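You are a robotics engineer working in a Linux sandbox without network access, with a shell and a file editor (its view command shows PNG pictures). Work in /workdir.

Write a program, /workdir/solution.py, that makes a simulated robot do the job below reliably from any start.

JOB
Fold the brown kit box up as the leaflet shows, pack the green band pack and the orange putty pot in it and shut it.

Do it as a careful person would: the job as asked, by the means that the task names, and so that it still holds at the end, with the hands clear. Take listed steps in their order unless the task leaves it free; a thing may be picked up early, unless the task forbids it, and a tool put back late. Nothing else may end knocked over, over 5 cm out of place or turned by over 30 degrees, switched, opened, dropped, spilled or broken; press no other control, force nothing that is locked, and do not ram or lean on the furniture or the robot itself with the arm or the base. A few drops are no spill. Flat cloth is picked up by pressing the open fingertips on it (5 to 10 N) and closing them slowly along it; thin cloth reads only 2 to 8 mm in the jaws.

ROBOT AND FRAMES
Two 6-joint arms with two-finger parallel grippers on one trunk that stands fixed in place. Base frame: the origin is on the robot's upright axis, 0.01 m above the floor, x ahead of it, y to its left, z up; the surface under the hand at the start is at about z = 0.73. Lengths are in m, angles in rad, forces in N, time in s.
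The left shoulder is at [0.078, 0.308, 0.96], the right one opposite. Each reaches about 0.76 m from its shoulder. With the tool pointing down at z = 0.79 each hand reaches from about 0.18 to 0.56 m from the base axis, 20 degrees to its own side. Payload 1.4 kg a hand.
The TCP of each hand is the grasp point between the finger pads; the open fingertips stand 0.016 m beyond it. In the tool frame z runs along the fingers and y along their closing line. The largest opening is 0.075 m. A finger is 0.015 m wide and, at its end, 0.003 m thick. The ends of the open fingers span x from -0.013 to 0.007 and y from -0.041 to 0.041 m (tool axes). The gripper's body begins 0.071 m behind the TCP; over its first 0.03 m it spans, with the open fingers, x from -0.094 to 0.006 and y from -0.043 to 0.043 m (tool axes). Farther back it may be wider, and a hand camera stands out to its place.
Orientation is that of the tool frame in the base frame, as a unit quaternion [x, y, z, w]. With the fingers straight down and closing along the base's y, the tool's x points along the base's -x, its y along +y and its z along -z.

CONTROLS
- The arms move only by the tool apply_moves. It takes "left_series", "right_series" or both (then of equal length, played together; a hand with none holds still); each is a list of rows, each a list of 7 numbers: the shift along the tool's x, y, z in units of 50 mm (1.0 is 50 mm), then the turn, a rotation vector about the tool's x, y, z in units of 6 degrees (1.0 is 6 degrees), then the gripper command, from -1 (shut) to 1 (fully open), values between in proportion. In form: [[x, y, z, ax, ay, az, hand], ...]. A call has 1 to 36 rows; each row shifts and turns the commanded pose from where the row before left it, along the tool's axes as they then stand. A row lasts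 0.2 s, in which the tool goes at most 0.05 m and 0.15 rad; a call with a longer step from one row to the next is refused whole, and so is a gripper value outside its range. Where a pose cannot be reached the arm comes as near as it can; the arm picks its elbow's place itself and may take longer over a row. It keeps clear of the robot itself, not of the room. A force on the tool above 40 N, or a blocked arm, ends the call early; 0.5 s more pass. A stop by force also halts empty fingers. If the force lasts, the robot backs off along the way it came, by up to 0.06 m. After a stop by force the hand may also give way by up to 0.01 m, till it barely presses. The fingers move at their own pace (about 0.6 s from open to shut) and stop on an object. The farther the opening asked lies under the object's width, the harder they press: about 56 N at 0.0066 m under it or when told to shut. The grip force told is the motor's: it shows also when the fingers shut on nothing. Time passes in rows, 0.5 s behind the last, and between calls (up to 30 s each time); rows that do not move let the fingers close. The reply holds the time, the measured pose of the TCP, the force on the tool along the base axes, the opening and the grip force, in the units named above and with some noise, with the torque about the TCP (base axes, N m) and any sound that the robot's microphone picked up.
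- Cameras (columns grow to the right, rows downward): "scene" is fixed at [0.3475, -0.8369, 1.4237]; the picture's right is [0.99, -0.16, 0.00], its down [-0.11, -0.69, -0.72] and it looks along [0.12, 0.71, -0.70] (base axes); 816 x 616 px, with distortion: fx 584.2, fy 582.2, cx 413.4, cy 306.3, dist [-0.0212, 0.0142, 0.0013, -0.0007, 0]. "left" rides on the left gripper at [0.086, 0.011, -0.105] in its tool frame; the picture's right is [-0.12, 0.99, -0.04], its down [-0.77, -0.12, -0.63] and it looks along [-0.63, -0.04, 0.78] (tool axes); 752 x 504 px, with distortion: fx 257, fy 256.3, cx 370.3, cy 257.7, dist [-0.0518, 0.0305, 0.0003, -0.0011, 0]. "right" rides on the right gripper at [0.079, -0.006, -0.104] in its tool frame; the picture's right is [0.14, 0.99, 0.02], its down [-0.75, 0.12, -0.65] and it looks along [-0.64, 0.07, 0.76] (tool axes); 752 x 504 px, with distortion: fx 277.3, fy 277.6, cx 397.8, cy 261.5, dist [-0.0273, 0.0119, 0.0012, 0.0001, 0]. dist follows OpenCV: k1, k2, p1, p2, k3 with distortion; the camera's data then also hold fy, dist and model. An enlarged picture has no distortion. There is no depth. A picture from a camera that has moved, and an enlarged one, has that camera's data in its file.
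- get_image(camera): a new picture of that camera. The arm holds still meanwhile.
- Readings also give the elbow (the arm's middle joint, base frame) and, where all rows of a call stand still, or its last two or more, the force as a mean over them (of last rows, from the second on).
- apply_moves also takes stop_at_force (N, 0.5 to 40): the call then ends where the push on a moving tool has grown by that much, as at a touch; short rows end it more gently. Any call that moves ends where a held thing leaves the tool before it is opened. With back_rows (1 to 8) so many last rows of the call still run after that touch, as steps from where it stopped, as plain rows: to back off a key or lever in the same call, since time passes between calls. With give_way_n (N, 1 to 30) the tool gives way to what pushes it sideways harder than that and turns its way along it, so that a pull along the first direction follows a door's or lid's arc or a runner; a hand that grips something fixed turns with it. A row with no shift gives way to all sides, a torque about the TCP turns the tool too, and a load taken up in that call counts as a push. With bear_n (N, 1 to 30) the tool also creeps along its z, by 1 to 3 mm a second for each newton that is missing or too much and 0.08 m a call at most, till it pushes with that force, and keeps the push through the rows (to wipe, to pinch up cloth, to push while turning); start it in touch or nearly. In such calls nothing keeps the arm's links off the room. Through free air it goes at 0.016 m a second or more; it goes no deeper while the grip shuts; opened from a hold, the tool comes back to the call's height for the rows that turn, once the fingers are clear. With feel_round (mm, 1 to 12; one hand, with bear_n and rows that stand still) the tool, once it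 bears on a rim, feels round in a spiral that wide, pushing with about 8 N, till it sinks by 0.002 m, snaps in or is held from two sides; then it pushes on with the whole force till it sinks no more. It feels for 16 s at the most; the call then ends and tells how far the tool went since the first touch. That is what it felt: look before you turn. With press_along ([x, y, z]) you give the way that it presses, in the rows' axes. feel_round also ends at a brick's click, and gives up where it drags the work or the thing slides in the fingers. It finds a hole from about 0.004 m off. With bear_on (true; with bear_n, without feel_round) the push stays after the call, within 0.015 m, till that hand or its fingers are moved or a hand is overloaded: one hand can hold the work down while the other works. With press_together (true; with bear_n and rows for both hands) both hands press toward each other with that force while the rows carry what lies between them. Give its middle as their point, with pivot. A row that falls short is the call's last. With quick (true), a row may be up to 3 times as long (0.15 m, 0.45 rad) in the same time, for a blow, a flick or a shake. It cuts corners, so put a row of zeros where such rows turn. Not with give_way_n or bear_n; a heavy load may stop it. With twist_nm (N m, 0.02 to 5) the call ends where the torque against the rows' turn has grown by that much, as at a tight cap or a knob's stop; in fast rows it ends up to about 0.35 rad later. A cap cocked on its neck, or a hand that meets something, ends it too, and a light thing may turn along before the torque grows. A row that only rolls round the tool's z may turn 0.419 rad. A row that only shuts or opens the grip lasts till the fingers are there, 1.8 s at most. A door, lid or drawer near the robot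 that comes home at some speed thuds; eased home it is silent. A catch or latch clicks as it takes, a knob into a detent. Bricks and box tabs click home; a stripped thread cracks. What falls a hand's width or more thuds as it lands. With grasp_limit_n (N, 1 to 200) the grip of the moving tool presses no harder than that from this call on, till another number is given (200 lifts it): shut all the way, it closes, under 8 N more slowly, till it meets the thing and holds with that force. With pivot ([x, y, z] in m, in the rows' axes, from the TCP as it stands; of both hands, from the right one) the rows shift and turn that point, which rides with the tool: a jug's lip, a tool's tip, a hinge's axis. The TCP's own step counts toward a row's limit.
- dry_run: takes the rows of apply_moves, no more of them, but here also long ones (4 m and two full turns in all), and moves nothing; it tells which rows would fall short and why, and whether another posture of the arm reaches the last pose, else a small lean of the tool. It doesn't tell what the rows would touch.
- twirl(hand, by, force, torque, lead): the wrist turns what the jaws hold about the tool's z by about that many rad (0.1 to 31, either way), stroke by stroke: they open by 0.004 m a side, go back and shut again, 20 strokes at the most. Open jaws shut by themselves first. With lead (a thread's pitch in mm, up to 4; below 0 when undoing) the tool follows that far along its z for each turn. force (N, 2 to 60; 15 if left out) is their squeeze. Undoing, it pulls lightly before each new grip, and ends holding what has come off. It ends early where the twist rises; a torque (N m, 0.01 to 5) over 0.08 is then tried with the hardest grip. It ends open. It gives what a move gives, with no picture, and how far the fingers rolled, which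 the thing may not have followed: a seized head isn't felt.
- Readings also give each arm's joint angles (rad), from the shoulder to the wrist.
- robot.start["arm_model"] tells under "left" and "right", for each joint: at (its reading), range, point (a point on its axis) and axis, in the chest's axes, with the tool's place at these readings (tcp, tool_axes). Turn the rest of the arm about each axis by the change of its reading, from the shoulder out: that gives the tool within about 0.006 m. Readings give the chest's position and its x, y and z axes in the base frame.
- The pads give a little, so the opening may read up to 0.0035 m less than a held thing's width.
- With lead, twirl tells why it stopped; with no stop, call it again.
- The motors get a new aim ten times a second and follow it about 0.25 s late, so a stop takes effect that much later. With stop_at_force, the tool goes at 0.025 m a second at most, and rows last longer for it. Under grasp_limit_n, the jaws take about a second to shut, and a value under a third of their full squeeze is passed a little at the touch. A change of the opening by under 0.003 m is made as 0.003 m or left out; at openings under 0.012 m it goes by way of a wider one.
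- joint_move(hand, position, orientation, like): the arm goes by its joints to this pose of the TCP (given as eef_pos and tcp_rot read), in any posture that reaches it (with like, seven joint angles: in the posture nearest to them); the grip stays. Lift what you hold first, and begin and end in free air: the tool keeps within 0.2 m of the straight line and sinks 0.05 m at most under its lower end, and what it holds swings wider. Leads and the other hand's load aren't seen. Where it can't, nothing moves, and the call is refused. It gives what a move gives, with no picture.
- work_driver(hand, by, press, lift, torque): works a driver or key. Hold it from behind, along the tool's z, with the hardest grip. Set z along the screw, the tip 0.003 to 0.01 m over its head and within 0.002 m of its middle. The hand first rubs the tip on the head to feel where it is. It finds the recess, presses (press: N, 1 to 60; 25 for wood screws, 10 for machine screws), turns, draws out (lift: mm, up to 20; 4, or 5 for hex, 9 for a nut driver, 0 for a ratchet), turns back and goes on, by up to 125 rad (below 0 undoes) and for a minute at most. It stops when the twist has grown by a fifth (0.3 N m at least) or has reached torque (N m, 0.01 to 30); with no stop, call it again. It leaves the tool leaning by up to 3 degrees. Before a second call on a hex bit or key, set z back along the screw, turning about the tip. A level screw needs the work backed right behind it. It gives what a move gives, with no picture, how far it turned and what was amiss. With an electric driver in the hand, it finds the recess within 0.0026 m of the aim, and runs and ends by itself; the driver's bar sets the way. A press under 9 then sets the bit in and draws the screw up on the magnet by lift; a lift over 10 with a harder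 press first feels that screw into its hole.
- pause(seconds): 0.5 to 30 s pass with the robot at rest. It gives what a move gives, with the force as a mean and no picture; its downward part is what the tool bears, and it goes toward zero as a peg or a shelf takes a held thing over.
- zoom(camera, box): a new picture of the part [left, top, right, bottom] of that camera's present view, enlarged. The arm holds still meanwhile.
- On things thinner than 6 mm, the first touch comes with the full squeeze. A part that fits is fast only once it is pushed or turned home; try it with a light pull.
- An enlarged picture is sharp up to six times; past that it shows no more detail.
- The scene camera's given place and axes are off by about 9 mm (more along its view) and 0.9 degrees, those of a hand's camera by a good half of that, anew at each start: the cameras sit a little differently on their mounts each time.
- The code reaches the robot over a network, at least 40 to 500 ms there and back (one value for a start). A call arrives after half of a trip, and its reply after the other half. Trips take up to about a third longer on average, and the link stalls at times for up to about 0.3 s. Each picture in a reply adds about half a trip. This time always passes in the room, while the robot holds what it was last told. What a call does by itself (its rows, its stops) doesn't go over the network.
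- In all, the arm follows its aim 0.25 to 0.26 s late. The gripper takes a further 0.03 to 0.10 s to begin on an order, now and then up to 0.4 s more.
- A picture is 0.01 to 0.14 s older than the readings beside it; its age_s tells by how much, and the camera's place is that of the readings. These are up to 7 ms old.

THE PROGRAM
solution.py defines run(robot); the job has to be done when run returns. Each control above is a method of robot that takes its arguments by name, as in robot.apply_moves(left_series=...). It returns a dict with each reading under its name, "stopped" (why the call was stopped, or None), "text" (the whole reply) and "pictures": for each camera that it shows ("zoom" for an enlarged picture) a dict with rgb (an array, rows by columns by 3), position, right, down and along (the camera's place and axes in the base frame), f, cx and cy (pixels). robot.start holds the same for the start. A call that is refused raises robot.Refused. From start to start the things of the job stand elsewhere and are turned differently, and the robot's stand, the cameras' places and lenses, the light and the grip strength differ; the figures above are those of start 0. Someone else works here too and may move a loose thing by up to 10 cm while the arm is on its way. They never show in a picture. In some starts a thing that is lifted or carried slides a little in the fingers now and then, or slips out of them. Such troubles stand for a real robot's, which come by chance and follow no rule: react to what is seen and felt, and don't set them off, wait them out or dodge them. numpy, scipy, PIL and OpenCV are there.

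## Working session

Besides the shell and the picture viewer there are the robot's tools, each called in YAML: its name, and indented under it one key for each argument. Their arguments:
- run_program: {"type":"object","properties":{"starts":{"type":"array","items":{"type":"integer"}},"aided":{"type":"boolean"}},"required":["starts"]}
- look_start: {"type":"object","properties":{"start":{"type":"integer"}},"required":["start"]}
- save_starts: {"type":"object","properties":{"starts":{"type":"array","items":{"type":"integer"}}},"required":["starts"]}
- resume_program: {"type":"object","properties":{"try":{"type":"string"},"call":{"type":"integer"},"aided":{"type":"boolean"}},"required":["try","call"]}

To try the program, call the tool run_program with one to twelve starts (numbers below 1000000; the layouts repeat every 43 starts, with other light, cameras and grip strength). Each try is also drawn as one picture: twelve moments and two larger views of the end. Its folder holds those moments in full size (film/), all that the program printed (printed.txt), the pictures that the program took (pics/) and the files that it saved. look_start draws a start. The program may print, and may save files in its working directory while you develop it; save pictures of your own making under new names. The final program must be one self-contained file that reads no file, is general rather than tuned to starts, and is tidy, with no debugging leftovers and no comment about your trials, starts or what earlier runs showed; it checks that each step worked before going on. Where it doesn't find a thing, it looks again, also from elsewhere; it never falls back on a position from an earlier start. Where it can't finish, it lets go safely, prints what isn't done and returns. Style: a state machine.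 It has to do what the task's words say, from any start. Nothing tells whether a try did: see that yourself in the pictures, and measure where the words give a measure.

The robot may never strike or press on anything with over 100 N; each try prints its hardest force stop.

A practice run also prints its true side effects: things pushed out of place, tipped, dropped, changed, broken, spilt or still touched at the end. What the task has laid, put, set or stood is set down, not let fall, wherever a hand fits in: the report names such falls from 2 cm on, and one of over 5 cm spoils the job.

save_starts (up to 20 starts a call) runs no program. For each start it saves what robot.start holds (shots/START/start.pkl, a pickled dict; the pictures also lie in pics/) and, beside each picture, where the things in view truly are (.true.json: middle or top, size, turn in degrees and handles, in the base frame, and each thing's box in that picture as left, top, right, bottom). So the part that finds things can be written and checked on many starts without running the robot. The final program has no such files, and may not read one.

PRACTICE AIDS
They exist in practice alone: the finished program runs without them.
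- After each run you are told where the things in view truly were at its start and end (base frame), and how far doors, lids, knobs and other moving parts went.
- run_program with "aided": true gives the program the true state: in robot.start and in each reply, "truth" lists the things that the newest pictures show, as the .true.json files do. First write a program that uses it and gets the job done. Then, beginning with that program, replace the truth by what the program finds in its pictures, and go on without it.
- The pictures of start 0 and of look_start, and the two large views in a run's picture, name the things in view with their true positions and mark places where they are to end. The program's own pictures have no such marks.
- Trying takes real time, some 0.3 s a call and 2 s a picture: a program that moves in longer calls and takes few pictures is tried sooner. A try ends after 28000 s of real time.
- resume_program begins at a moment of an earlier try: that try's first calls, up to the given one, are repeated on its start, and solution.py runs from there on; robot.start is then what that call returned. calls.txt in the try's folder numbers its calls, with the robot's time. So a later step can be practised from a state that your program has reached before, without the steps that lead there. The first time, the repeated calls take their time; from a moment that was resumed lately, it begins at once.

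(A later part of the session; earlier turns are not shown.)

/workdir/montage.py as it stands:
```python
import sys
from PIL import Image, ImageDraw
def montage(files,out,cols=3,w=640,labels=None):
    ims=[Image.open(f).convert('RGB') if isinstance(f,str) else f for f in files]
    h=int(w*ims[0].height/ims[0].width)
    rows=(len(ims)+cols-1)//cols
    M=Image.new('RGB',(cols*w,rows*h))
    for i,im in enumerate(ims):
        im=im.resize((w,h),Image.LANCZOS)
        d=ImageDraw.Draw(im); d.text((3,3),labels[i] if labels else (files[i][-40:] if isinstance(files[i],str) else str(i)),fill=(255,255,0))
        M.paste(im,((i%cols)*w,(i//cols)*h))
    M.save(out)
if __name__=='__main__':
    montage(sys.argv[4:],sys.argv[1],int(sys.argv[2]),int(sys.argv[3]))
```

```bash
cd /workdir && cat src/c_belief.py src/d_fit.py
```

```text
# ----------------------------------------------------------------------------
# What the robot believes: errors of arms and cameras, the box's place and its folds
# ----------------------------------------------------------------------------

JOINT_PLAY = np.array([0.003, 0.003, 0.004, 0.007, 0.007, 0.007])


def twist(values):
    return frame(rodrigues(values[3:]), values[:3])


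def twist_columns(rot, point):
    """Base-frame twists of unit shifts along, and turns about, the axes rot through point."""
    out = np.zeros((6, 6))
    out[:3, :3] = out[3:, 3:] = rot
    out[:3, 3:] = np.cross(point, rot.T).T
    return out


class Belief:
    """One Gaussian over all that is not read exactly."""

    def __init__(self, start):
        links = np.tile([0.001] * 3 + [0.005] * 3, (6, 1))
        links[:, 3:] += JOINT_AXES * np.array([0.012, 0.035, 0.04, 0.04, 0.02, 0.05])[:, None]
        links[0, :3] = 0.002
        spreads = {"box": [0.1, 0.1, 0.015, 0.001, 0.001, 1.0],
                   "angles": [0.3] * len(HINGES),
                   "scene": [0.006, 0.006, 0.015, 0.012, 0.012, 0.012]}
        self.mount = {}
        for hand in HANDS:
            spreads[hand + " links"] = links.ravel()
            spreads[hand + " sag"] = [1e-5, 0.002, 0.004, 0.008, 0.008, 1e-5]
            spreads[hand + " gain"] = [0.008, 0.012, 0.015, 0.012, 0.012, 0.008]
            spreads[hand] = [0.004, 0.004, 0.009, 0.008, 0.008, 0.008]
            model = start["arm_model"][hand]
            tool = frame(nearest_rotation(model["tool_axes"]), start[hand + "_eef_pos"])
            self.mount[hand] = inverse(tool) @ View(hand, start["pictures"][hand]).read
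        spreads.update({hand + " play": JOINT_PLAY for hand in HANDS})
        self.part, at = {}, 0
        for name, values in spreads.items():
            self.part[name] = np.arange(at, at + len(values))
            at += len(values)
        self.mean = np.r_[0.4, -0.15, 0.737, np.zeros(at - 3)]
        self.cov = np.diag(np.concatenate(list(spreads.values())) ** 2)

    def values(self, name):
        return self.mean[self.part[name]]

    @property
    def box(self):
        x, y, z, roll, pitch, yaw = self.values("box")
        return frame(rodrigues([roll, pitch, 0]) @ rodrigues(yaw * Z), (x, y, z))

    @property
    def yaw(self):
        return np.degrees(self.values("box")[5])

    @property
    def stand(self):
        return np.array([*self.values("box")[:2], self.yaw])

    def box_at(self, stand):
        return frame(spin(Z, stand[2]), (*stand[:2], self.values("box")[2]))

    @property
    def angles(self):
        return dict(zip(HINGES, self.values("angles")))

    def index(self, hinge):
        return self.part["angles"][HINGES.index(hinge)]

    def doubt(self, hinge):
        return np.sqrt(self.cov[self.index(hinge), self.index(hinge)])

    def forget(self, index, value, spread):
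        self.mean[index] = value
        self.cov[index, :] = self.cov[:, index] = 0
        self.cov[index, index] = spread ** 2

    def expect(self, hinge, degrees, spread):
        self.forget(self.index(hinge), degrees, spread)

    def expect_box(self, x, y, yaw, spread, turn):
        self.forget(0, x, spread)
        self.forget(1, y, spread)
        self.forget(5, np.radians(yaw), np.radians(turn))

    def loosen_box(self, spread, turn):
        self.expect_box(*self.box[:2, 3], self.yaw, spread, turn)

    def loosen_arm(self, hand):
        """Forgets that part of the joints' errors which holds for one posture only."""
        for index, spread in zip(self.part[hand + " play"], JOINT_PLAY):
            self.forget(index, 0, spread)

    def links(self, hand, read):
        """The true link frames when the tool is read at this pose."""
        joints = solve_joints(hand, read)[0]
        joints = (joints + self.values(hand + " play") + self.values(hand + " sag") * weight_torques(hand, joints)
                  + self.values(hand + " gain") * (joints - JOINT_USUAL))
        errors = self.values(hand + " links").reshape(6, 6)
        out, pose = [], frame(None, SHOULDER[hand])
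        for point, axis, angle, error in zip(JOINT_POINTS, JOINT_AXES, joints, errors):
            rot = rodrigues(error[3:]) @ rodrigues(axis * angle)
            pose = pose @ frame(rot, point + error[:3] - rot @ point)
            out.append(pose)
        return out

    def true_pose(self, hand, read):
        solved = forward(hand, solve_joints(hand, read)[0])
        return self.links(hand, read)[-1] @ TOOL_AT_ZERO @ inverse(solved) @ read

    def read_pose(self, hand, true):
        """The reading at which the tool truly has this pose."""
        read = true
        for _ in range(3):
            read = read @ inverse(self.true_pose(hand, read)) @ true
        return read

    def tool_slopes(self, hand, read):
        """The tool's base-frame twist per unit of each unknown."""
        slopes = np.zeros((6, len(self.mean)))
        columns = [twist_columns(link[:3, :3], apply(link, point))
                   for link, point in zip(self.links(hand, read), JOINT_POINTS)]
        slopes[:, self.part[hand + " links"]] = np.hstack(columns)
        about_axes = np.array([c[:, 3:] @ a for c, a in zip(columns, JOINT_AXES)]).T
        joints = solve_joints(hand, read)[0]
        slopes[:, self.part[hand + " play"]] = about_axes
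        slopes[:, self.part[hand + " sag"]] = about_axes * weight_torques(hand, joints)
        slopes[:, self.part[hand + " gain"]] = about_axes * (joints - JOINT_USUAL)
        return slopes

    def camera(self, view):
        """A view's true camera pose, and its base-frame twist per unit of each unknown."""
        if view.name == "scene":
            pose, slopes = view.read, np.zeros((6, len(self.mean)))
        else:
            read = view.read @ inverse(self.mount[view.name])
            pose = self.true_pose(view.name, read) @ self.mount[view.name]
            slopes = self.tool_slopes(view.name, read)
        pose = pose @ twist(self.values(view.name))
        slopes[:, self.part[view.name]] = twist_columns(pose[:3, :3], pose[:3, 3])
        return pose, slopes

    def measure(self, slopes, misses, noise):
        slopes = np.atleast_2d(slopes)
        spread = slopes @ self.cov @ slopes.T + np.eye(len(slopes)) * noise ** 2
        gain = self.cov @ slopes.T @ np.linalg.inv(spread)
        self.mean = self.mean + gain @ np.atleast_1d(misses)
        self.cov = self.cov - gain @ spread @ gain.T


# ----------------------------------------------------------------------------
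# Pictures
# ----------------------------------------------------------------------------

def nearest_rotation(axes):
    left, _, right = np.linalg.svd(np.array(axes, float).T)
    return left @ right


class View:
    """A picture with its camera's data."""

    def __init__(self, name, picture):
        self.name = name
        self.rgb = np.asarray(picture["rgb"])
        self.size = np.array(self.rgb.shape[1::-1])
        self.read = frame(nearest_rotation([picture[k] for k in ("right", "down", "along")]),
                          picture["position"])
        self.focal = np.array([picture["f"], picture.get("fy", picture["f"])])
        self.centre = np.array([picture["cx"], picture["cy"]])
        self.dist = np.array(picture.get("dist", np.zeros(5)), float)
        self.smooth = cv2.GaussianBlur(self.rgb.astype(np.float32), (0, 0), 0.8) + 8
        self.hidden = np.zeros(self.rgb.shape[:2], np.uint8)

    def contrast(self):
        """The steepness of the brightness, beyond what grain and soft shading give round about."""
        grey = np.log(self.smooth.mean(2) + 10)
        steep = np.hypot(*np.gradient(grey))
        usual = cv2.medianBlur(np.minimum(steep * 2000, 255).astype(np.uint8), 21) / np.float32(2000)
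        return cv2.GaussianBlur(steep, (0, 0), 0.7) / (2 * usual + 0.012)

    def pixels(self, points):
        """Pixels of points given in the camera's frame."""
        xy = np.clip(points[..., :2] / np.maximum(points[..., 2:], 1e-3), -50, 50)
        x, y = xy[..., 0], xy[..., 1]
        r2 = np.minimum(x * x + y * y, 4.0)
        k1, k2, p1, p2, k3 = self.dist
        gain = 1 + r2 * (k1 + r2 * (k2 + r2 * k3))
        bent = np.stack([x * gain + 2 * p1 * x * y + p2 * (r2 + 2 * x * x),
                         y * gain + p1 * (r2 + 2 * y * y) + 2 * p2 * x * y], -1)
        return bent * self.focal + self.centre

    def inside(self, pixels, border=3):
        return ((pixels > border) & (pixels < self.size - 1 - border)).all(-1)

    def hide(self, parts):
        """Marks the pixels covered by convex parts, given in the camera's frame."""
        for part in parts:
            shares = np.linspace(0, 1, 5)[:, None, None, None]
            points = (part[:, None] * shares + part[None] * (1 - shares)).reshape(-1, 3)
            points = points[points[:, 2] > 0.02]
            if len(points) > 3:
                hull = cv2.convexHull(self.pixels(points).astype(np.int32))
                cv2.fillConvexPoly(self.hidden, hull, 1)
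        self.hidden = cv2.dilate(self.hidden, np.ones((9, 9), np.uint8))


def sample(image, pixels):
    flat = np.clip(pixels.reshape(-1, pixels.shape[-2], 2), -9, 9999).astype(np.float32)
    values = cv2.remap(image, flat, None, cv2.INTER_LINEAR, borderMode=cv2.BORDER_REPLICATE)
    return values.reshape(pixels.shape[:-1] + image.shape[2:])


def find_fingertips(belief, hand, views):
    """Corrects a hand camera's mount by where it sees its own open fingertips."""
    view = views[0]
    grey = np.median([v.smooth[..., :2].mean(2) / np.percentile(v.smooth[..., :2], 70)
                      for v in views], 0).astype(np.float32)
    corners = np.array([[6.3, -39, 15.4], [6.3, 39, 15.4]]) * MM

    def project(points, change=np.zeros(6)):
        mount = belief.mount[hand] @ twist(belief.values(hand) + change)
        return view.pixels(apply(inverse(mount), points))

    found = []
    for corner in corners:
        at = project(corner)
        up = unit(at - project(corner - 0.01 * Z + np.sign(corner[1]) * 0.001 * Y))
        across = np.array([-up[1], up[0]])
        steps = np.arange(-45, 45, 0.25)
        patch = sample(grey, at - steps[:, None, None] * up + steps[None, :, None] * across)
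        limit = (np.percentile(patch[-100:], 8) + np.percentile(patch[:100], 30)) / 2
        labels = cv2.connectedComponents((patch < limit).astype(np.uint8))[1]
        counts = np.bincount(labels[-20:].ravel())[1:]
        if not counts.any():
            return False
        rows, columns = np.nonzero(labels == 1 + counts.argmax())
        top = rows.min()
        if top == 0:
            return False
        found.append(at - steps[top] * up + steps[columns[rows < top + 8]].mean() * across)
    prior = belief.mean.copy(), belief.cov.copy()
    for _ in range(3):
        slopes = np.zeros((4, len(belief.mean)))
        slopes[:, belief.part[hand]] = np.array(
            [(project(corners, d * 1e-5) - project(corners)).ravel() * 1e5 for d in np.eye(6)]).T
        misses = (np.array(found) - project(corners)).ravel() + slopes @ (belief.mean - prior[0])
        belief.mean, belief.cov = prior
        belief.measure(slopes, misses, 0.5)
    return True


# ----------------------------------------------------------------------------
# Fitting the folded box to pictures
# ----------------------------------------------------------------------------

def edge_samples():
    """Points along the panels' edges: panel, place, outward normal, and which hinge it is."""
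    rows = []
    for number, (name, panel) in enumerate(PANELS.items()):
        for a, b in zip(panel.outline, np.roll(panel.outline, -1, 0)):
            count = int(np.linalg.norm(b - a) / (4 * MM))
            normal = np.cross(unit(b - a), Z)
            if count < 3 or (name != "floor" and normal @ panel.outward < -0.999):
                continue
            hinges = [i for i, child in enumerate(PANELS.values())
                      if child.parent == name and normal @ child.outward > 0.999]
            for share in (np.arange(count) + 0.5) / count:
                point = a + (b - a) * share
                if name == "inner" and normal[1] > 0.9 and 33 * MM < abs(point[0]) < 66 * MM:
                    point = point + 3 * MM * Y
                rows.append((number, point, normal, hinges[0] if hinges else 0))
    for x in np.r_[-65:-33:2.5, 35:67:2.5]:
        rows.append((0, np.array([x, 74.3, 0]) * MM, Y, -1))
    return [np.array(column) for column in zip(*rows)]


EDGE_PANEL, EDGE_POINT, EDGE_NORMAL, EDGE_HINGE = edge_samples()


def carried_by():
    """Which hinges (columns) move which panel (rows)."""
    table = np.zeros((len(PANELS), len(HINGES)))
    for row, name in enumerate(PANELS):
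        while name != "floor":
            table[row, HINGES.index(name)] = 1
            name = PANELS[name].parent
    return table


CARRIED = carried_by()


def card_depths(frames, rays, margin):
    """For each panel and ray from the camera: at which multiple of the ray it is hit, or inf."""
    depths = np.full((len(frames), len(rays)), np.inf)
    for number, (pose, panel) in enumerate(zip(frames, PANELS.values())):
        eye, local = inverse(pose)[:3, 3], rays @ pose[:3, :3]
        normals = np.cross(unit(np.roll(panel.outline, -1, 0) - panel.outline), Z)
        limits = np.r_[(normals * panel.outline).sum(1) + margin, HALF_CARD, HALF_CARD]
        normals = np.vstack([normals, Z, -Z])
        rate = local @ normals.T + 1e-12
        reach = (limits - normals @ eye) / rate
        enter = np.where(rate < 0, reach, 0).max(1)
        hit = enter < np.where(rate > 0, reach, np.inf).min(1)
        depths[number, hit] = enter[hit]
    return depths


class Sketch:
    """The edges of the box that a view should show."""

    def __init__(self, view, box_in_camera, angles):
        self.frames = np.array([box_in_camera @ f for f in panel_frames(angles).values()])
        rot = self.frames[EDGE_PANEL, :3, :3]
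        points = np.einsum("nij,nj->ni", rot, EDGE_POINT) + self.frames[EDGE_PANEL, :3, 3]
        outward, face = np.einsum("nij,nj->ni", rot, EDGE_NORMAL), rot[:, :, 2]
        along = np.cross(face, outward)
        side = unit(np.cross(along, points))
        side *= np.sign((side * outward).sum(1) + 1e-12)[:, None]
        cut, slot = EDGE_HINGE == 0, EDGE_HINGE < 0
        lift = (side * face).sum(1)
        offset = np.where(cut[:, None], face * np.sign(lift)[:, None], side) * HALF_CARD
        scale = view.focal[0] / np.maximum(points[:, 2], 0.01)
        own = np.arange(len(PANELS))[:, None]
        own = (own == EDGE_PANEL) | ((own == EDGE_HINGE) & (EDGE_HINGE > 0))
        covered = np.where(own, np.inf, card_depths(self.frames, points, MM)).min(0)
        covered = (1 - covered) * np.linalg.norm(points, axis=1) > 3 * MM
        beyond = points + offset + side * (3 / scale + MM)[:, None]
        free = np.isinf(card_depths(self.frames, beyond, 0).min(0))
        free &= np.isinf(card_depths(self.frames, beyond + side * 3 * MM, 0).min(0))
        towards = -face * np.sign((face * points).sum(1))[:, None] * HALF_CARD
        child = self.frames[np.maximum(EDGE_HINGE, 0), :3, 2]
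        corner = (face + child) / np.maximum(1 + (face * child).sum(1), 0.7)[:, None]
        inner = (face * points).sum(1) < 0
        both = inner == ((child * points).sum(1) < 0)
        crease = np.where(inner[:, None], corner, -unit(corner)) * HALF_CARD
        offset = np.where(((EDGE_HINGE > 0) & both)[:, None], crease, offset)
        offset = np.where(slot[:, None], towards, offset)
        points = points + offset
        pixels = view.pixels(points)
        tangent = view.pixels(points + along * MM) - pixels
        normal = unit(tangent[:, ::-1] * [1, -1])
        normal *= np.sign(((view.pixels(points + side * MM) - pixels) * normal).sum(1))[:, None]
        other = np.where(slot[:, None], points + outward * 2.2 * MM, points - 2 * offset)
        width = np.abs(((view.pixels(other) - pixels) * normal).sum(1))
        bend = np.abs(np.r_[0, list(angles.values())])[np.maximum(EDGE_HINGE, 0)]
        keep = ~covered & (points[:, 2] > 0.03) & view.inside(pixels, 5)
        keep &= (np.abs(points[:, :2]).max(1) < 1.7 * points[:, 2]) & (cut | slot | (bend > 30))
        keep &= sample(view.hidden, pixels) == 0
        self.points, self.pixels, self.normal = points[keep], pixels[keep], normal[keep]
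        self.panel, self.free, self.slot = EDGE_PANEL[keep], (free & ~slot)[keep], slot[keep]
        self.crease = (EDGE_HINGE > 0)[keep]
        self.width = np.where(slot | (cut & ((outward * points).sum(1) < 0)), width, 0)[keep]
        self.scale = scale[keep]
        self.weight = np.minimum(np.linalg.norm(tangent, axis=1)[keep], 1.0)


def edge_strength(view, sketch, reach):
    """How much the picture looks like each sketched edge, at steps of a pixel across it."""
    steps = np.arange(-reach, reach + 1)[None, :, None]

    def across(image, shift):
        shift = np.reshape(shift, (-1, 1, 1))
        return sample(image, sketch.pixels[:, None] + sketch.normal[:, None] * (steps + shift))

    within, before, after, beyond = (across(view.smooth, shift) for shift in (-3 - sketch.width, -1, 1, 3))
    cooler = np.log(within[..., 0] / within[..., 2] * beyond[..., 2] / beyond[..., 0])
    rise = (after - before)[..., 2] / beyond[..., 2] * (beyond[..., 2] > 1.1 * within[..., 2])
    contrast = np.mean([across(view.contrast, -share * sketch.width) for share in (0, 0.5, 1)], 0)
    contrast = 0.5 * np.tanh(np.maximum(contrast - 0.5, 0))
    on_dark = 0.5 * contrast * (beyond[..., 2] < within[..., 2])
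    return np.where(sketch.free[:, None], np.maximum(3 * rise, on_dark) * (cooler > 0.15), contrast * (np.abs(cooler) < 0.2))


def fit_box(belief, views, rounds=8):
    """Updates the belief from pictures; gives the found and the sketched lengths of outline and of inner edges."""
    size = len(belief.mean)
    play = np.tile([0.0004] * 3 + [0.003] * 3, len(views))
    prior = np.r_[belief.mean, np.zeros(len(play))]
    cov = np.zeros((len(prior),) * 2)
    cov[:size, :size], cov[size:, size:] = belief.cov, np.diag(play ** 2)
    scales = np.sqrt(np.diag(cov))
    stiffness = np.linalg.inv(cov / np.outer(scales, scales)) / np.outer(scales, scales)
    state = prior.copy()
    for turn in range(rounds):
        parts, lengths = [], np.zeros((2, 2))
        for number, view in enumerate(views):
            own = size + 6 * number + np.arange(6)
            camera, camera_slopes = belief.camera(view)
            camera = camera @ twist(state[own])
            sketch = Sketch(view, inverse(camera) @ belief.box, belief.angles)
            if len(sketch.points) < 10:
                continue
            pull = np.stack([((view.pixels(sketch.points + d * 1e-5) - sketch.pixels)
                              * sketch.normal).sum(1) * 1e5 for d in np.eye(3)], 1) @ camera[:3, :3].T
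            wrench = np.c_[pull, np.cross(apply(camera, sketch.points), pull)]
            slopes = np.zeros((len(pull), len(state)))
            slopes[:, :size] = -wrench @ camera_slopes
            slopes[:, own] = -wrench @ twist_columns(camera[:3, :3], camera[:3, 3])
            slopes[:, belief.part["box"]] = wrench @ twist_columns(np.eye(3), belief.box[:3, 3])
            hinges = np.array([twist_columns(f[:3, :3], apply(f, PANELS[n].hinge))[:, 3:] @ PANELS[n].axis
                               for n, f in zip(HINGES, camera @ sketch.frames[1:])]).T
            slopes[:, belief.part["angles"]] = np.radians(wrench @ hinges) * CARRIED[sketch.panel]
            spread = np.sqrt(((slopes @ cov) * slopes).sum(1))
            spread = np.minimum(spread, 20) * 0.55 ** turn + 0.4 + 0.3 * MM * sketch.scale
            reach = int(min(2.5 * spread.max(), 50)) + 2
            strength = edge_strength(view, sketch, reach)
            steps = np.arange(-reach, reach + 1)
            liked = strength * np.exp(-0.5 * (steps / (2 * spread[:, None] + 1)) ** 2)
            peak = (strength[:, 1:-1] >= strength[:, :-2]) & (strength[:, 1:-1] >= strength[:, 2:])
            best, rows = (liked[:, 1:-1] * peak).argmax(1) + 1, np.arange(len(pull))
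            low, top, high = (strength[rows, best + k] for k in (-1, 0, 1))
            miss = steps[best] + np.clip((low - high) / np.minimum(2 * (low - 2 * top + high), -1e-6), -1, 1)
            noise = (1.0 + 0.9 * MM * sketch.scale) * np.where(sketch.free, 1, 1.5 + sketch.crease)
            trust = np.clip((top - 0.1) / 0.3, 0, 1) * sketch.weight / noise ** 2
            parts.append((slopes, miss, trust, spread))
            met = (top > 0.15) & (np.abs(miss) < 1 + MM * sketch.scale)
            lengths += [[sketch.weight[kind & met].sum(), sketch.weight[kind].sum()] for kind in (sketch.free, ~sketch.free)]
            view.debug = sketch, miss, top, met
        if not parts:
            return lengths
        slopes, miss, trust, spread = (np.concatenate(p) for p in zip(*parts))
        change = np.zeros(len(state))
        for slack in (3, 2, 1.4):
            weight = trust / (1 + ((miss - slopes @ change) / (slack * spread)) ** 2) ** 2
            normal = stiffness + slopes.T @ (slopes * weight[:, None])
            change = np.linalg.solve(normal, slopes.T @ (weight * miss) + stiffness @ (prior - state))
        state = state + change
        belief.mean = state[:size].copy()
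    posterior = np.linalg.inv(normal * np.outer(scales, scales)) * np.outer(scales, scales)
    belief.cov = (posterior + posterior.T)[:size, :size] / 2
    return lengths


ANY_ANGLE = tuple(range(-24, 115, 12))


def guesses(before, folds):
    """Angles to be tried, with their unlikeliness: all mixtures of listed angles, or shares of the expected folds."""
    if any(isinstance(angles, tuple) for angles in folds.values()):
        return [(dict(zip(folds, angles)), 0) for angles in itertools.product(*folds.values())]
    change = sum(abs(angle - before[name]) for name, angle in folds.items())
    return [({name: before[name] + share * (angle - before[name]) for name, angle in folds.items()}, 2 * abs(share - 1))
            for share in (np.linspace(0, 1.4, int(change / 9) + 3) if folds else [1])]


# How well a belief matches pictures, and the amount and share of the box's edges that was found in them.
Fit = collections.namedtuple("Fit", "score found share belief")


def search_folds(belief, views, folds):
    """The best fit of the box for several guesses of how far the expected folds have come."""
    fits = []
    for angles, unlikeliness in guesses(belief.angles, folds):
        guess = copy.deepcopy(belief)
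        for name, angle in angles.items():
            guess.expect(name, angle, 7)
        found, sketched = fit_box(guess, views).T
        sunk = -min(outline[:, 2].min() for outline in outlines(guess.angles))
        score = (2 * found - sketched) @ (2, 1) - unlikeliness - 3 * max(sunk / MM - 6, 0)
        fits.append(Fit(score, found @ (2, 1), found @ (2, 1) / (sketched @ (2, 1) + 20), guess))
    best = max(fits, key=lambda fit: fit.score)
    for score, *_, rival in fits:
        for name in folds:
            if score > best.score - 5 and abs(rival.angles[name] - best.belief.angles[name]) > 10:
                best.belief.expect(name, best.belief.angles[name], 10)
    return best


def search_knocks(best, views, hinges):
    """Improves a fit where one of these hinges may stand at any other angle."""
    for name in hinges:
        knocked = search_folds(best.belief, views, {name: ANY_ANGLE})
        margin = 4 + abs(knocked.belief.angles[name] - best.belief.angles[name]) / 20
        if knocked.score > best.score + margin and knocked.found > best.found + margin / 2:
            best = knocked
    return best
```

```bash
cd /workdir && sed -n 1,175p src/h_skills.py
```

```text
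# ----------------------------------------------------------------------------
# Handling card
# ----------------------------------------------------------------------------

PITCH = (-38, 38)
SIGNS = (1, -1)
ON_FLOOR = (-65, 65), (-65, 65)
ON_LID = (-65, 65), (-230, -160)
ANYWHERE = (-76, 76), (-200, 170)
ELASTIC = 11.5
EARS_BENT_BACK = -12
ANY_COVER = {"back": (8, 22, 36, 50, 64, 78, 89), "lid": (16, 31, 46, 61, 76, 90)}
ROLLING = [(74, 40, 15), (84, 48, 20), (88, 50, 42), (88, 45, 82), (90, 55, 125)]
UNROLLED = {"front": (13, 27, 41, 54), "rim": (24,), "inner": (15, 35, 55, 73)}
LET_GO = {"front": (27, 41, 54, 88), "rim": (35, 75), "inner": (20, 45, 68, 104)}


def off_line(stroke, hold):
    """The cost of the turning moment that a stroke's first push has about the holding fingers."""
    return abs((hold.spot - stroke.base.spot(0, stroke.along)) @ stroke.base.axis) * 0.025 * stroke.pushes


class Hands(Rig):
    """The ways in which the robot handles the box."""

    keep = 0.64

    def __init__(self, robot):
        super().__init__(robot)
        self.rehearsed = []

    def choose(self, *search):
        if self.rehearsed:
            log('planned', *self.rehearsed[0])
            return self.rehearsed.pop(0)
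        room, plans = roomiest(*search)
        if room < TIGHT:
            raise NoRoom("the hands have no room for the next step")
        return plans

    def families(self, kind, given, choices, bounds, boxes=None):
        """The families of plans of a kind: one for each combination of the choices."""
        boxes = [self.belief.box] if boxes is None else boxes

        @functools.lru_cache
        def spaces(hand, touching):
            return [self.space(hand, touching, True, box) for box in boxes]

        def stands(plan):
            return ((space, *stand) for space in spaces(plan.hand, plan.touching) for stand in plan.stands(space.box))

        return [(functools.partial(kind, *given, *choice), bounds, stands) for choice in itertools.product(*choices)]

    def holds(self, area, force, folds, kind=Hold):
        """The ways to hold the box down within an area, given in mm, among them the present hold."""
        area, found = np.array(area) * MM, []
        for hand in HANDS:
            way = area.mean(1) - apply(inverse(self.belief.box), SHOULDER[hand])[:2]
            bearing = bearing_of(way)
            lean = -unit(way) * np.interp(np.linalg.norm(way), (0.42, 0.65), (0, 30))
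            bounds = [*area, (bearing - 120, bearing + 120), *((mid - 35, mid + 35) for mid in lean)]
            found += self.families(kind, (hand, force, folds), [], bounds)
        if self.hold and (np.abs(self.hold.spot[:2] - area.mean(1)) < np.ptp(area, axis=1) / 2 + MM).all():
            self.hold.cost, self.hold.force, self.hold.folds = 0, force, folds
            found += self.families(lambda: self.hold, (), [], [])
        return found

    def home_in(self, hand, place):
        """Brings a hand to a place that is given relative to the box, and looks till it is there."""
        for _ in range(3):
            pose, gap = place(self.belief.box)
            self.travel(hand, pose, gap)
            self.look(hand)
            if np.linalg.norm(apply(place(self.belief.box)[0], TIP) - apply(pose, TIP)) < 6 * MM:
                return
        raise Trouble("the hand does not find its place over the box")

    def take_places(self, strokes, area, force, folds=()):
        """Chooses a stroke, holds the box down for it and brings the other hand over its start."""
        stroke, hold = self.choose(strokes, self.holds(area, force, folds), off_line)
        if hold is not self.hold:
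            self.lift_off()
            self.hold_down(hold)
        self.home_in(stroke.hand, stroke.hover)
        return stroke

    def hold_down(self, hold):
        hand = hold.hand
        self.park(OTHER[hand])
        self.home_in(hand, hold.hover)
        self.land(hand, self.belief.box @ hold.local)
        self.felt_height(hand, hold.tip, hold.height)
        self.hold, hold.pose = hold, self.belief.box @ hold.local
        self.move(hand, [self.brace(0 * Z)], 0.01)
        self.where(hand)
        self.belief.loosen_box(3 * MM, 1)

    def brace(self, push):
        """The holding hand's command against a push that is given in the box's frame."""
        hold = self.hold
        force = -0.7 * self.belief.box[:3, :3] @ (push * [1, 1, 0]) - hold.force * Z
        return pressing(hold.hand, hold.pose, force, hold.tip)

    def lift_off(self):
        if self.hold:
            hold, self.hold = self.hold, None
            pose = self.pose(hold.hand)
            self.move(hold.hand, [pose, hold.gap, hold.gap, shifted(pose, (hold.rise + 0.01) * Z)], 0.015)
            self.belief.loosen_box(4 * MM, 1.5)

    def lower(self, stroke):
        """Brings the fingers down beside the card."""
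        hand, box = stroke.hand, self.belief.box
        trim = self.settle(hand, stroke.hover(box)[0])
        self.move(hand, [shifted(stroke.hover(box, up)[0], trim) for up in (0.03, 0)], 0.015, stop_at_force=GUARD)
        log('lowered', round(self.lag(hand)[2] * 1000))
        if self.lag(hand)[2] > 10 * MM:
            raise Trouble("the fingers came down on the card")

    def work(self, stroke, stages, step=0.012):
        """Runs a stroke through these angles and forces, with the holding hand bracing against it."""
        box, rows = self.belief.box, []
        for angle, force in stages:
            rows.append({stroke.hand: stroke.command(box, angle, force),
                         self.hold.hand: self.brace(stroke.station(angle)[3] * force)})
        self.move_together(rows, step)

    def drive(self, stroke, angle, goal, force):
        """Takes a stroke on to the goal, pushing harder as long as the finger falls behind."""
        hand, most = stroke.hand, 2.5 * force + 1
        for _ in range(int((goal - angle) / 6) + 6):
            aim = min(angle + 16, goal)
            self.work(stroke, [((angle + aim) / 2, force), (aim, force)])
            angle, miss = stroke.progress(self.belief.box, self.pose(hand), self.gap(hand), aim)
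            log('drive', round(aim), round(angle), round(force, 1), round(miss * 1000))
            ang(self,hand)
            if angle > goal - 3 or miss > 0.4 * stroke.radius:
                break
            force = np.clip(force + 150 * stroke.radius * np.radians(aim - angle), 0, most)
        return min(angle, goal), force

    def ease_off(self, stroke, angle, force, rest):
        """Lets the crease set, follows the card back to where it rests, and lifts the hand."""
        self.call("pause", seconds=4)
        self.where(stroke.hand)
        ang(self,stroke.hand)
        self.work(stroke, [(angle + (rest - angle) * share, min(force, 3) * (1 - share))
                           for share in np.linspace(0.1, 1, 7)], 0.02)
        self.move(stroke.hand, [stroke.clear(self.belief.box, rest, 10 * MM, up) for up in (0, stroke.lift)], 0.02)
        self.belief.loosen_box(4 * MM, 2)

    def rests(self, peaks):
        """Where creases come to rest after being folded to these angles."""
        return {name: max(angle - ELASTIC, 0) * self.keep for name, angle in peaks.items()}

    def pushes(self, kind, stages, hinges, keys, depth=0.0):
        panel = PANELS[hinges[-1]]
        edge = [(p - panel.hinge) @ panel.axis for p in panel.outline
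                if (p - panel.hinge) @ panel.outward > panel.length - MM]
        along = (-0.015, 0.015) if hinges == FRONT else (min(edge) + 18 * MM, max(edge) - 18 * MM)
        return self.families(kind, (stages, hinges, keys, depth), [HANDS, SIGNS], [PITCH, along, (0.055 if hinges == LID else AJAR, OPEN)])

    def prise(self, hinges, keys, spots, force, peak=42):
        stages = [(angle, force) for angle in np.linspace(0, peak, 7)]
        stroke = self.take_places(self.pushes(Prise, stages[::6], hinges, keys), spots, 18 if hinges == LID else 24)
        hand, belief = stroke.hand, self.belief
        self.land(hand, stroke.hover(belief.box, 0)[0])
        tip = stroke.tip(stroke.gap)
        self.felt_height(hand, tip, -HALF_CARD)
        inward = -stroke.base.outward
        for back, push in ((7 * MM, 0), (2 * MM, 1.5), (-PLAY, 3), (-PLAY, 6), (-PLAY, force + 1)):
            pose = stroke.clear(belief.box, 0, back)[0]
            self.move_together([{hand: pressing(hand, pose, belief.box[:3, :3] @ (push * inward - 0.6 * force * Z), tip),
```

```bash
cd /workdir && for s in 1 2 4 6 7 8 10 12 15 17 18 19; do echo "== $s: $(grep -m2 ' fit [rl] .* d ' runs/089_start$s/log.txt | sed 's/.* fit//' | tr '\n' '|') felt: $(grep felt runs/089_start$s/log.txt | awk '{printf "%s ",$3}' | cut -c1-170)"; done; cat tmp/a1.py; ls shots | tr '\n' ' '
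```

```text
== 1:  r 0.92 [ 364. -176.] 3 d [-5.  8. -5.] 5  | l 0.85 [ 364. -182.] -1 d [-5.  2. -1.] 1  | felt: 1.4 1.9 0.6 1.6 1.1 1.9 1.0 0.8 2.0 1.2 0.4 -0.6 0.2 -1.0 -1.9 -0.1 -0.0 0.8 1.2 -0.1 
== 2:  r 0.93 [ 435. -219.] 23 d [-1.  1. -1.] 1  | l 0.84 [ 434. -220.] 22 d [-2. -0.  2.] 0  | felt: 1.2 2.5 1.5 1.7 2.3 2.3 -0.1 1.1 1.6 1.6 -0.9 -1.1 -0.5 -1.3 0.2 -0.8 0.4 0.7 -0.5 
== 4:  r 0.93 [ 431. -203.] 20 d [ 1. -5. -1.] 3  | l 0.89 [ 429. -200.] 18 d [-1. -2.  1.] 1  | felt: 0.4 2.3 1.8 0.0 1.7 2.7 2.0 0.8 1.0 1.7 0.9 0.3 -0.8 0.0 0.2 0.8 0.8 0.2 -0.0 
== 6:  r 0.93 [ 453. -134.] -3 d [ 3. -4. -6.] 2  | l 0.93 [ 444. -132.] -5 d [-6. -2. -4.] 0  | felt: 2.9 4.3 1.1 -0.5 2.7 2.8 1.3 1.6 2.2 2.4 -1.3 0.4 -0.4 -0.6 0.1 2.7 0.3 1.0 
== 7:  r 0.86 [ 281. -142.] -0 d [-14.   7.   4.] 4  | l 0.90 [ 290. -147.] -3 d [-5.  2. -3.] 1  | felt: 1.5 1.9 0.1 2.2 0.9 -0.3 2.2 1.7 1.2 0.9 1.1 1.3 0.6 0.8 -0.8 1.1 -0.0 -0.2 0.1 0.4 0.1 -1.1 0.0 0.8 0.3 -0.4 
== 8:  r 0.82 [ 282. -175.] -14 d [3. 3. 3.] 0  | l 0.92 [ 275. -178.] -13 d [-4. -0. -2.] 1  | felt: 1.4 0.9 -0.2 1.9 2.4 2.1 2.2 1.7 0.6 1.7 0.1 0.7 -1.4 1.3 0.3 0.4 -0.2 -1.0 0.2 -1.2 0.3 -0.3 0.1 0.7 
== 10:  r 0.92 [ 425. -186.] -9 d [ -6.   8. -20.] -4  | l 0.92 [ 415. -195.] -5 d [-16.  -1.  -5.] 0  | felt: 3.6 2.6 2.0 0.1 2.4 2.8 2.7 0.9 0.4 1.2 1.5 0.1 2.9 0.0 0.4 1.5 -0.3 -1.9 -0.3 -0.5 -0.7 1.3 0.6 -0.1 1.3 -0.7 1.7 
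== 12:  r 0.91 [479. -86.] 27 d [-1. -8. -1.] -1  | l 0.91 [480. -83.] 28 d [-0. -5. -0.] 0  | felt: 0.2 2.3 1.3 1.9 2.2 1.4 1.4 2.0 1.8 0.8 -0.2 -0.1 0.1 -1.6 -0.6 0.6 -0.6 0.5 1.2 0.2 -0.4 
== 15:  r 0.93 [435. -84.] 19 d [2. 1. 5.] -1  | l 0.95 [438. -91.] 19 d [ 5. -6.  3.] -1  | felt: 7.1 7.7 8.2 8.4 10.4 7.2 8.0 8.4 8.0 
== 17:  r 0.85 [302. -89.] -21 d [11. -7.  6.] -1  | l 0.91 [294. -85.] -17 d [ 3. -3.  2.] 3  | felt: 1.3 6.0 0.3 4.2 1.5 0.3 1.1 2.5 4.6 2.0 1.6 1.9 -0.2 -1.0 -0.3 -0.2 -0.3 -0.3 0.2 -0.1 -1.2 -0.1 -0.3 -0.1 -0.1 0.2 -0.2 -0.1 
== 18:  r 0.93 [ 345. -115.] -3 d [ -3. -38.  19.] 2  | r 0.77 [355. -69.] -2 d [ 7.  8. 18.] 3  | felt: 2.2 1.3 0.6 0.5 0.5 0.5 0.8 
== 19:  r 0.93 [325. -52.] 5 d [-1.  2. -4.] 0  | l 0.95 [318. -57.] 5 d [-8. -3. -5.] 0  | felt: 2.1 1.6 0.3 4.3 0.8 1.9 1.8 1.3 0.8 1.0 1.4 0.6 0.6 -1.0 -0.3 0.3 -0.2 -0.3 0.9 0.0 0.0 1.7 -0.5 0.0 -0.4 -0.3 
exec(open('/workdir/dev.py').read())
ims=[]
for f in sys.argv[1:]:
    b,views,d=loadfit(f)
    print({k:round(float(v)) for k,v in b.angles.items()});print({k:round(v['now']) for k,v in d['truth'].items() if 'now' in v})
    best=search_folds(b,views,d['folds']);print(best.share)
    fit_box(best.belief,views)
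    ims+=[dbg(v) for v in views]
tile(ims,2,752)
0 1 10 11 12 13 14 15 16 17 18 19 2 3 4 5 6 7 8 9 
```

```bash
cd /workdir && grep -n "def " src/h_skills.py | sed -n 17,80p; sed -n '/def viewpoint/,$p' src/h_skills.py; grep -n "class Peer" -A22 src/g_strokes.py; ls tmp/*.py | tr '\n' ' '; ls *.py exp | tr '\n' ' '
```

```text
154:    def rests(self, peaks):
158:    def pushes(self, kind, stages, hinges, keys, depth=0.0):
165:    def prise(self, hinges, keys, spots, force, peak=42):
186:    def push(self, hinges, keys, spots, peak, force=7.5):
206:    def tuck(self, ear, spots, peak):
225:    def roll(self, spots):
250:    def note_tabs(self):
258:    def roll_over(self, stroke, start, taut):
283:    def unroll(self, spots):
296:    def pinch(self, clasp):
306:    def bear_down(self, hand, pose, forces):
309:    def come_over(self, plan):
315:    def presses(self, hands):
318:    def wedge(self, chock, push, down, others=()):
325:    def seat(self, clasp, chock):
330:        def shove(push, down=0):
344:    def clinch(self, clasp, chock):
373:    def press_home(self):
388:    def pokes(self, keys, hand, gap=SHUT):
391:    def follow(self, poke, first, last, step=0.015):
394:    def raise_back(self):
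427:    def shut_lid(self):
463:    def poise_lid(self, back, front):
478:    def enter_flap(self, back, front, trim):
481:        def backing(number, push):
491:    def grips(self, walls, stand):
495:    def grip_wall(self, grip):
503:    def slide(self, grip, stand):
511:    def shift(self, walls, stand):
518:    def draw_out(self, walls, covered, stand):
539:    def viewpoint(self, hand, target, turn, sway, height):
543:    def calibrate(self, hand):
    def viewpoint(self, hand, target, turn, sway, height):
        peer, = self.choose(self.families(Peer, (hand, target, turn, sway, height), [], [(-0.05, 0.2), (5, 38), (0, 0.08)]))
        return peer.pose

    def calibrate(self, hand):
        self.park(OTHER[hand])
        views = []
        for spot, turn, sway, height in (((0, 0, 0), 70, 15, 0.16), ((0.04, 0, 0), 0, 0, 0.19),
                                         ((0.06, 0.04, 0), -70, -15, 0.1)):
            self.travel(hand, self.viewpoint(hand, apply(self.belief.box, spot), turn, sway, height), OPEN)
            views.append(self.picture(hand))
        find_fingertips(self.belief, hand, views)
        for view in views:
            self.take_in([view], {})
        return views
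77:class Peer(Plan):
78-    """An open hand that shows its camera a target from above."""
79-
80-    def __init__(self, hand, target, turn, sway, height, back, lean, higher):
81-        way = unit((target - SHOULDER[hand]) * [1, 1, 0])
82-        bearing = bearing_of(way)
83-        rot = spin(way, sway) @ attitude(bearing + turn, bearing + 180, lean)
84-        self.hand, self.pose = hand, tip_pose(target - way * back + (height + higher) * Z, rot)
85-        self.cost = (abs(back) + higher) / 10 + abs(lean) * 0.1 * MM
86-
87-    def __repr__(self):
88-        return "Peer"
89-
90-    def stands(self, box):
91-        return [(self.pose, OPEN, ())]
92-
93-
94-class Stroke(Plan):
95-    """The jaws stand across the hinge of a base panel; the outer finger is the one beyond it."""
96-
97-    radius = 38 * MM
98-    pushes = 0.0
99-    berth, lift = 8 * MM, 0.04
tmp/a1.py tmp/a2.py tmp/a3.py tmp/am.py tmp/am2.py tmp/cal.py tmp/ck.py tmp/cl.py tmp/cmp.py tmp/e1.py tmp/e2.py tmp/e3.py tmp/e4.py tmp/e5.py tmp/e6.py tmp/e7.py tmp/f1.py tmp/f10.py tmp/f11.py tmp/f2.py tmp/f3.py tmp/f4.py tmp/f5.py tmp/f6.py tmp/f7.py tmp/f8.py tmp/f9.py tmp/feas.py tmp/feas_show.py tmp/flat.py tmp/g_skills_old.py tmp/h.py tmp/lay.py tmp/off.py tmp/p1.py tmp/p2.py tmp/p3.py tmp/p4.py tmp/p5.py tmp/p6.py tmp/rect.py tmp/ro.py tmp/rp.py tmp/s1.py tmp/sd.py tmp/sf.py tmp/sh.py tmp/solution_073.py tmp/t1.py tmp/t10.py tmp/t11.py tmp/t12.py tmp/t13.py tmp/t14.py tmp/t2.py tmp/t3.py tmp/t4.py tmp/t5.py tmp/t6.py tmp/t7.py tmp/t8.py tmp/t9.py tmp/top.py dev.py ed.py fake.py montage.py solution.py  exp: c1.py c2.py c3.py c4.py drag.py e1.py e10.py e11.py e12.py e13.py e14.py e15.py e16.py e17.py e18.py e19.py e2.py e3.py e4.py e5.py e6.py e7.py e8.py e9.py fakehooks.py harness.py job.py meet.py p0.py pull.py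 rig0.py u.py 
```

```bash
cd /workdir && rm -f tmp/m.png; ls runs/089_start18/pics/*.png | head -12 | tr '\n' ' '; python3 montage.py tmp/m.png 3 600 $(ls runs/089_start18/pics/*.png | sed -n 4,12p)
```

```text
runs/089_start18/pics/000_left.png runs/089_start18/pics/000_right.png runs/089_start18/pics/000_scene.png runs/089_start18/pics/001_scene.png runs/089_start18/pics/002_left.png runs/089_start18/pics/003_right.png runs/089_start18/pics/007_right.png runs/089_start18/pics/009_right.png runs/089_start18/pics/012_right.png runs/089_start18/pics/013_scene.png runs/089_start18/pics/019_left.png runs/089_start18/pics/021_left.png 
```

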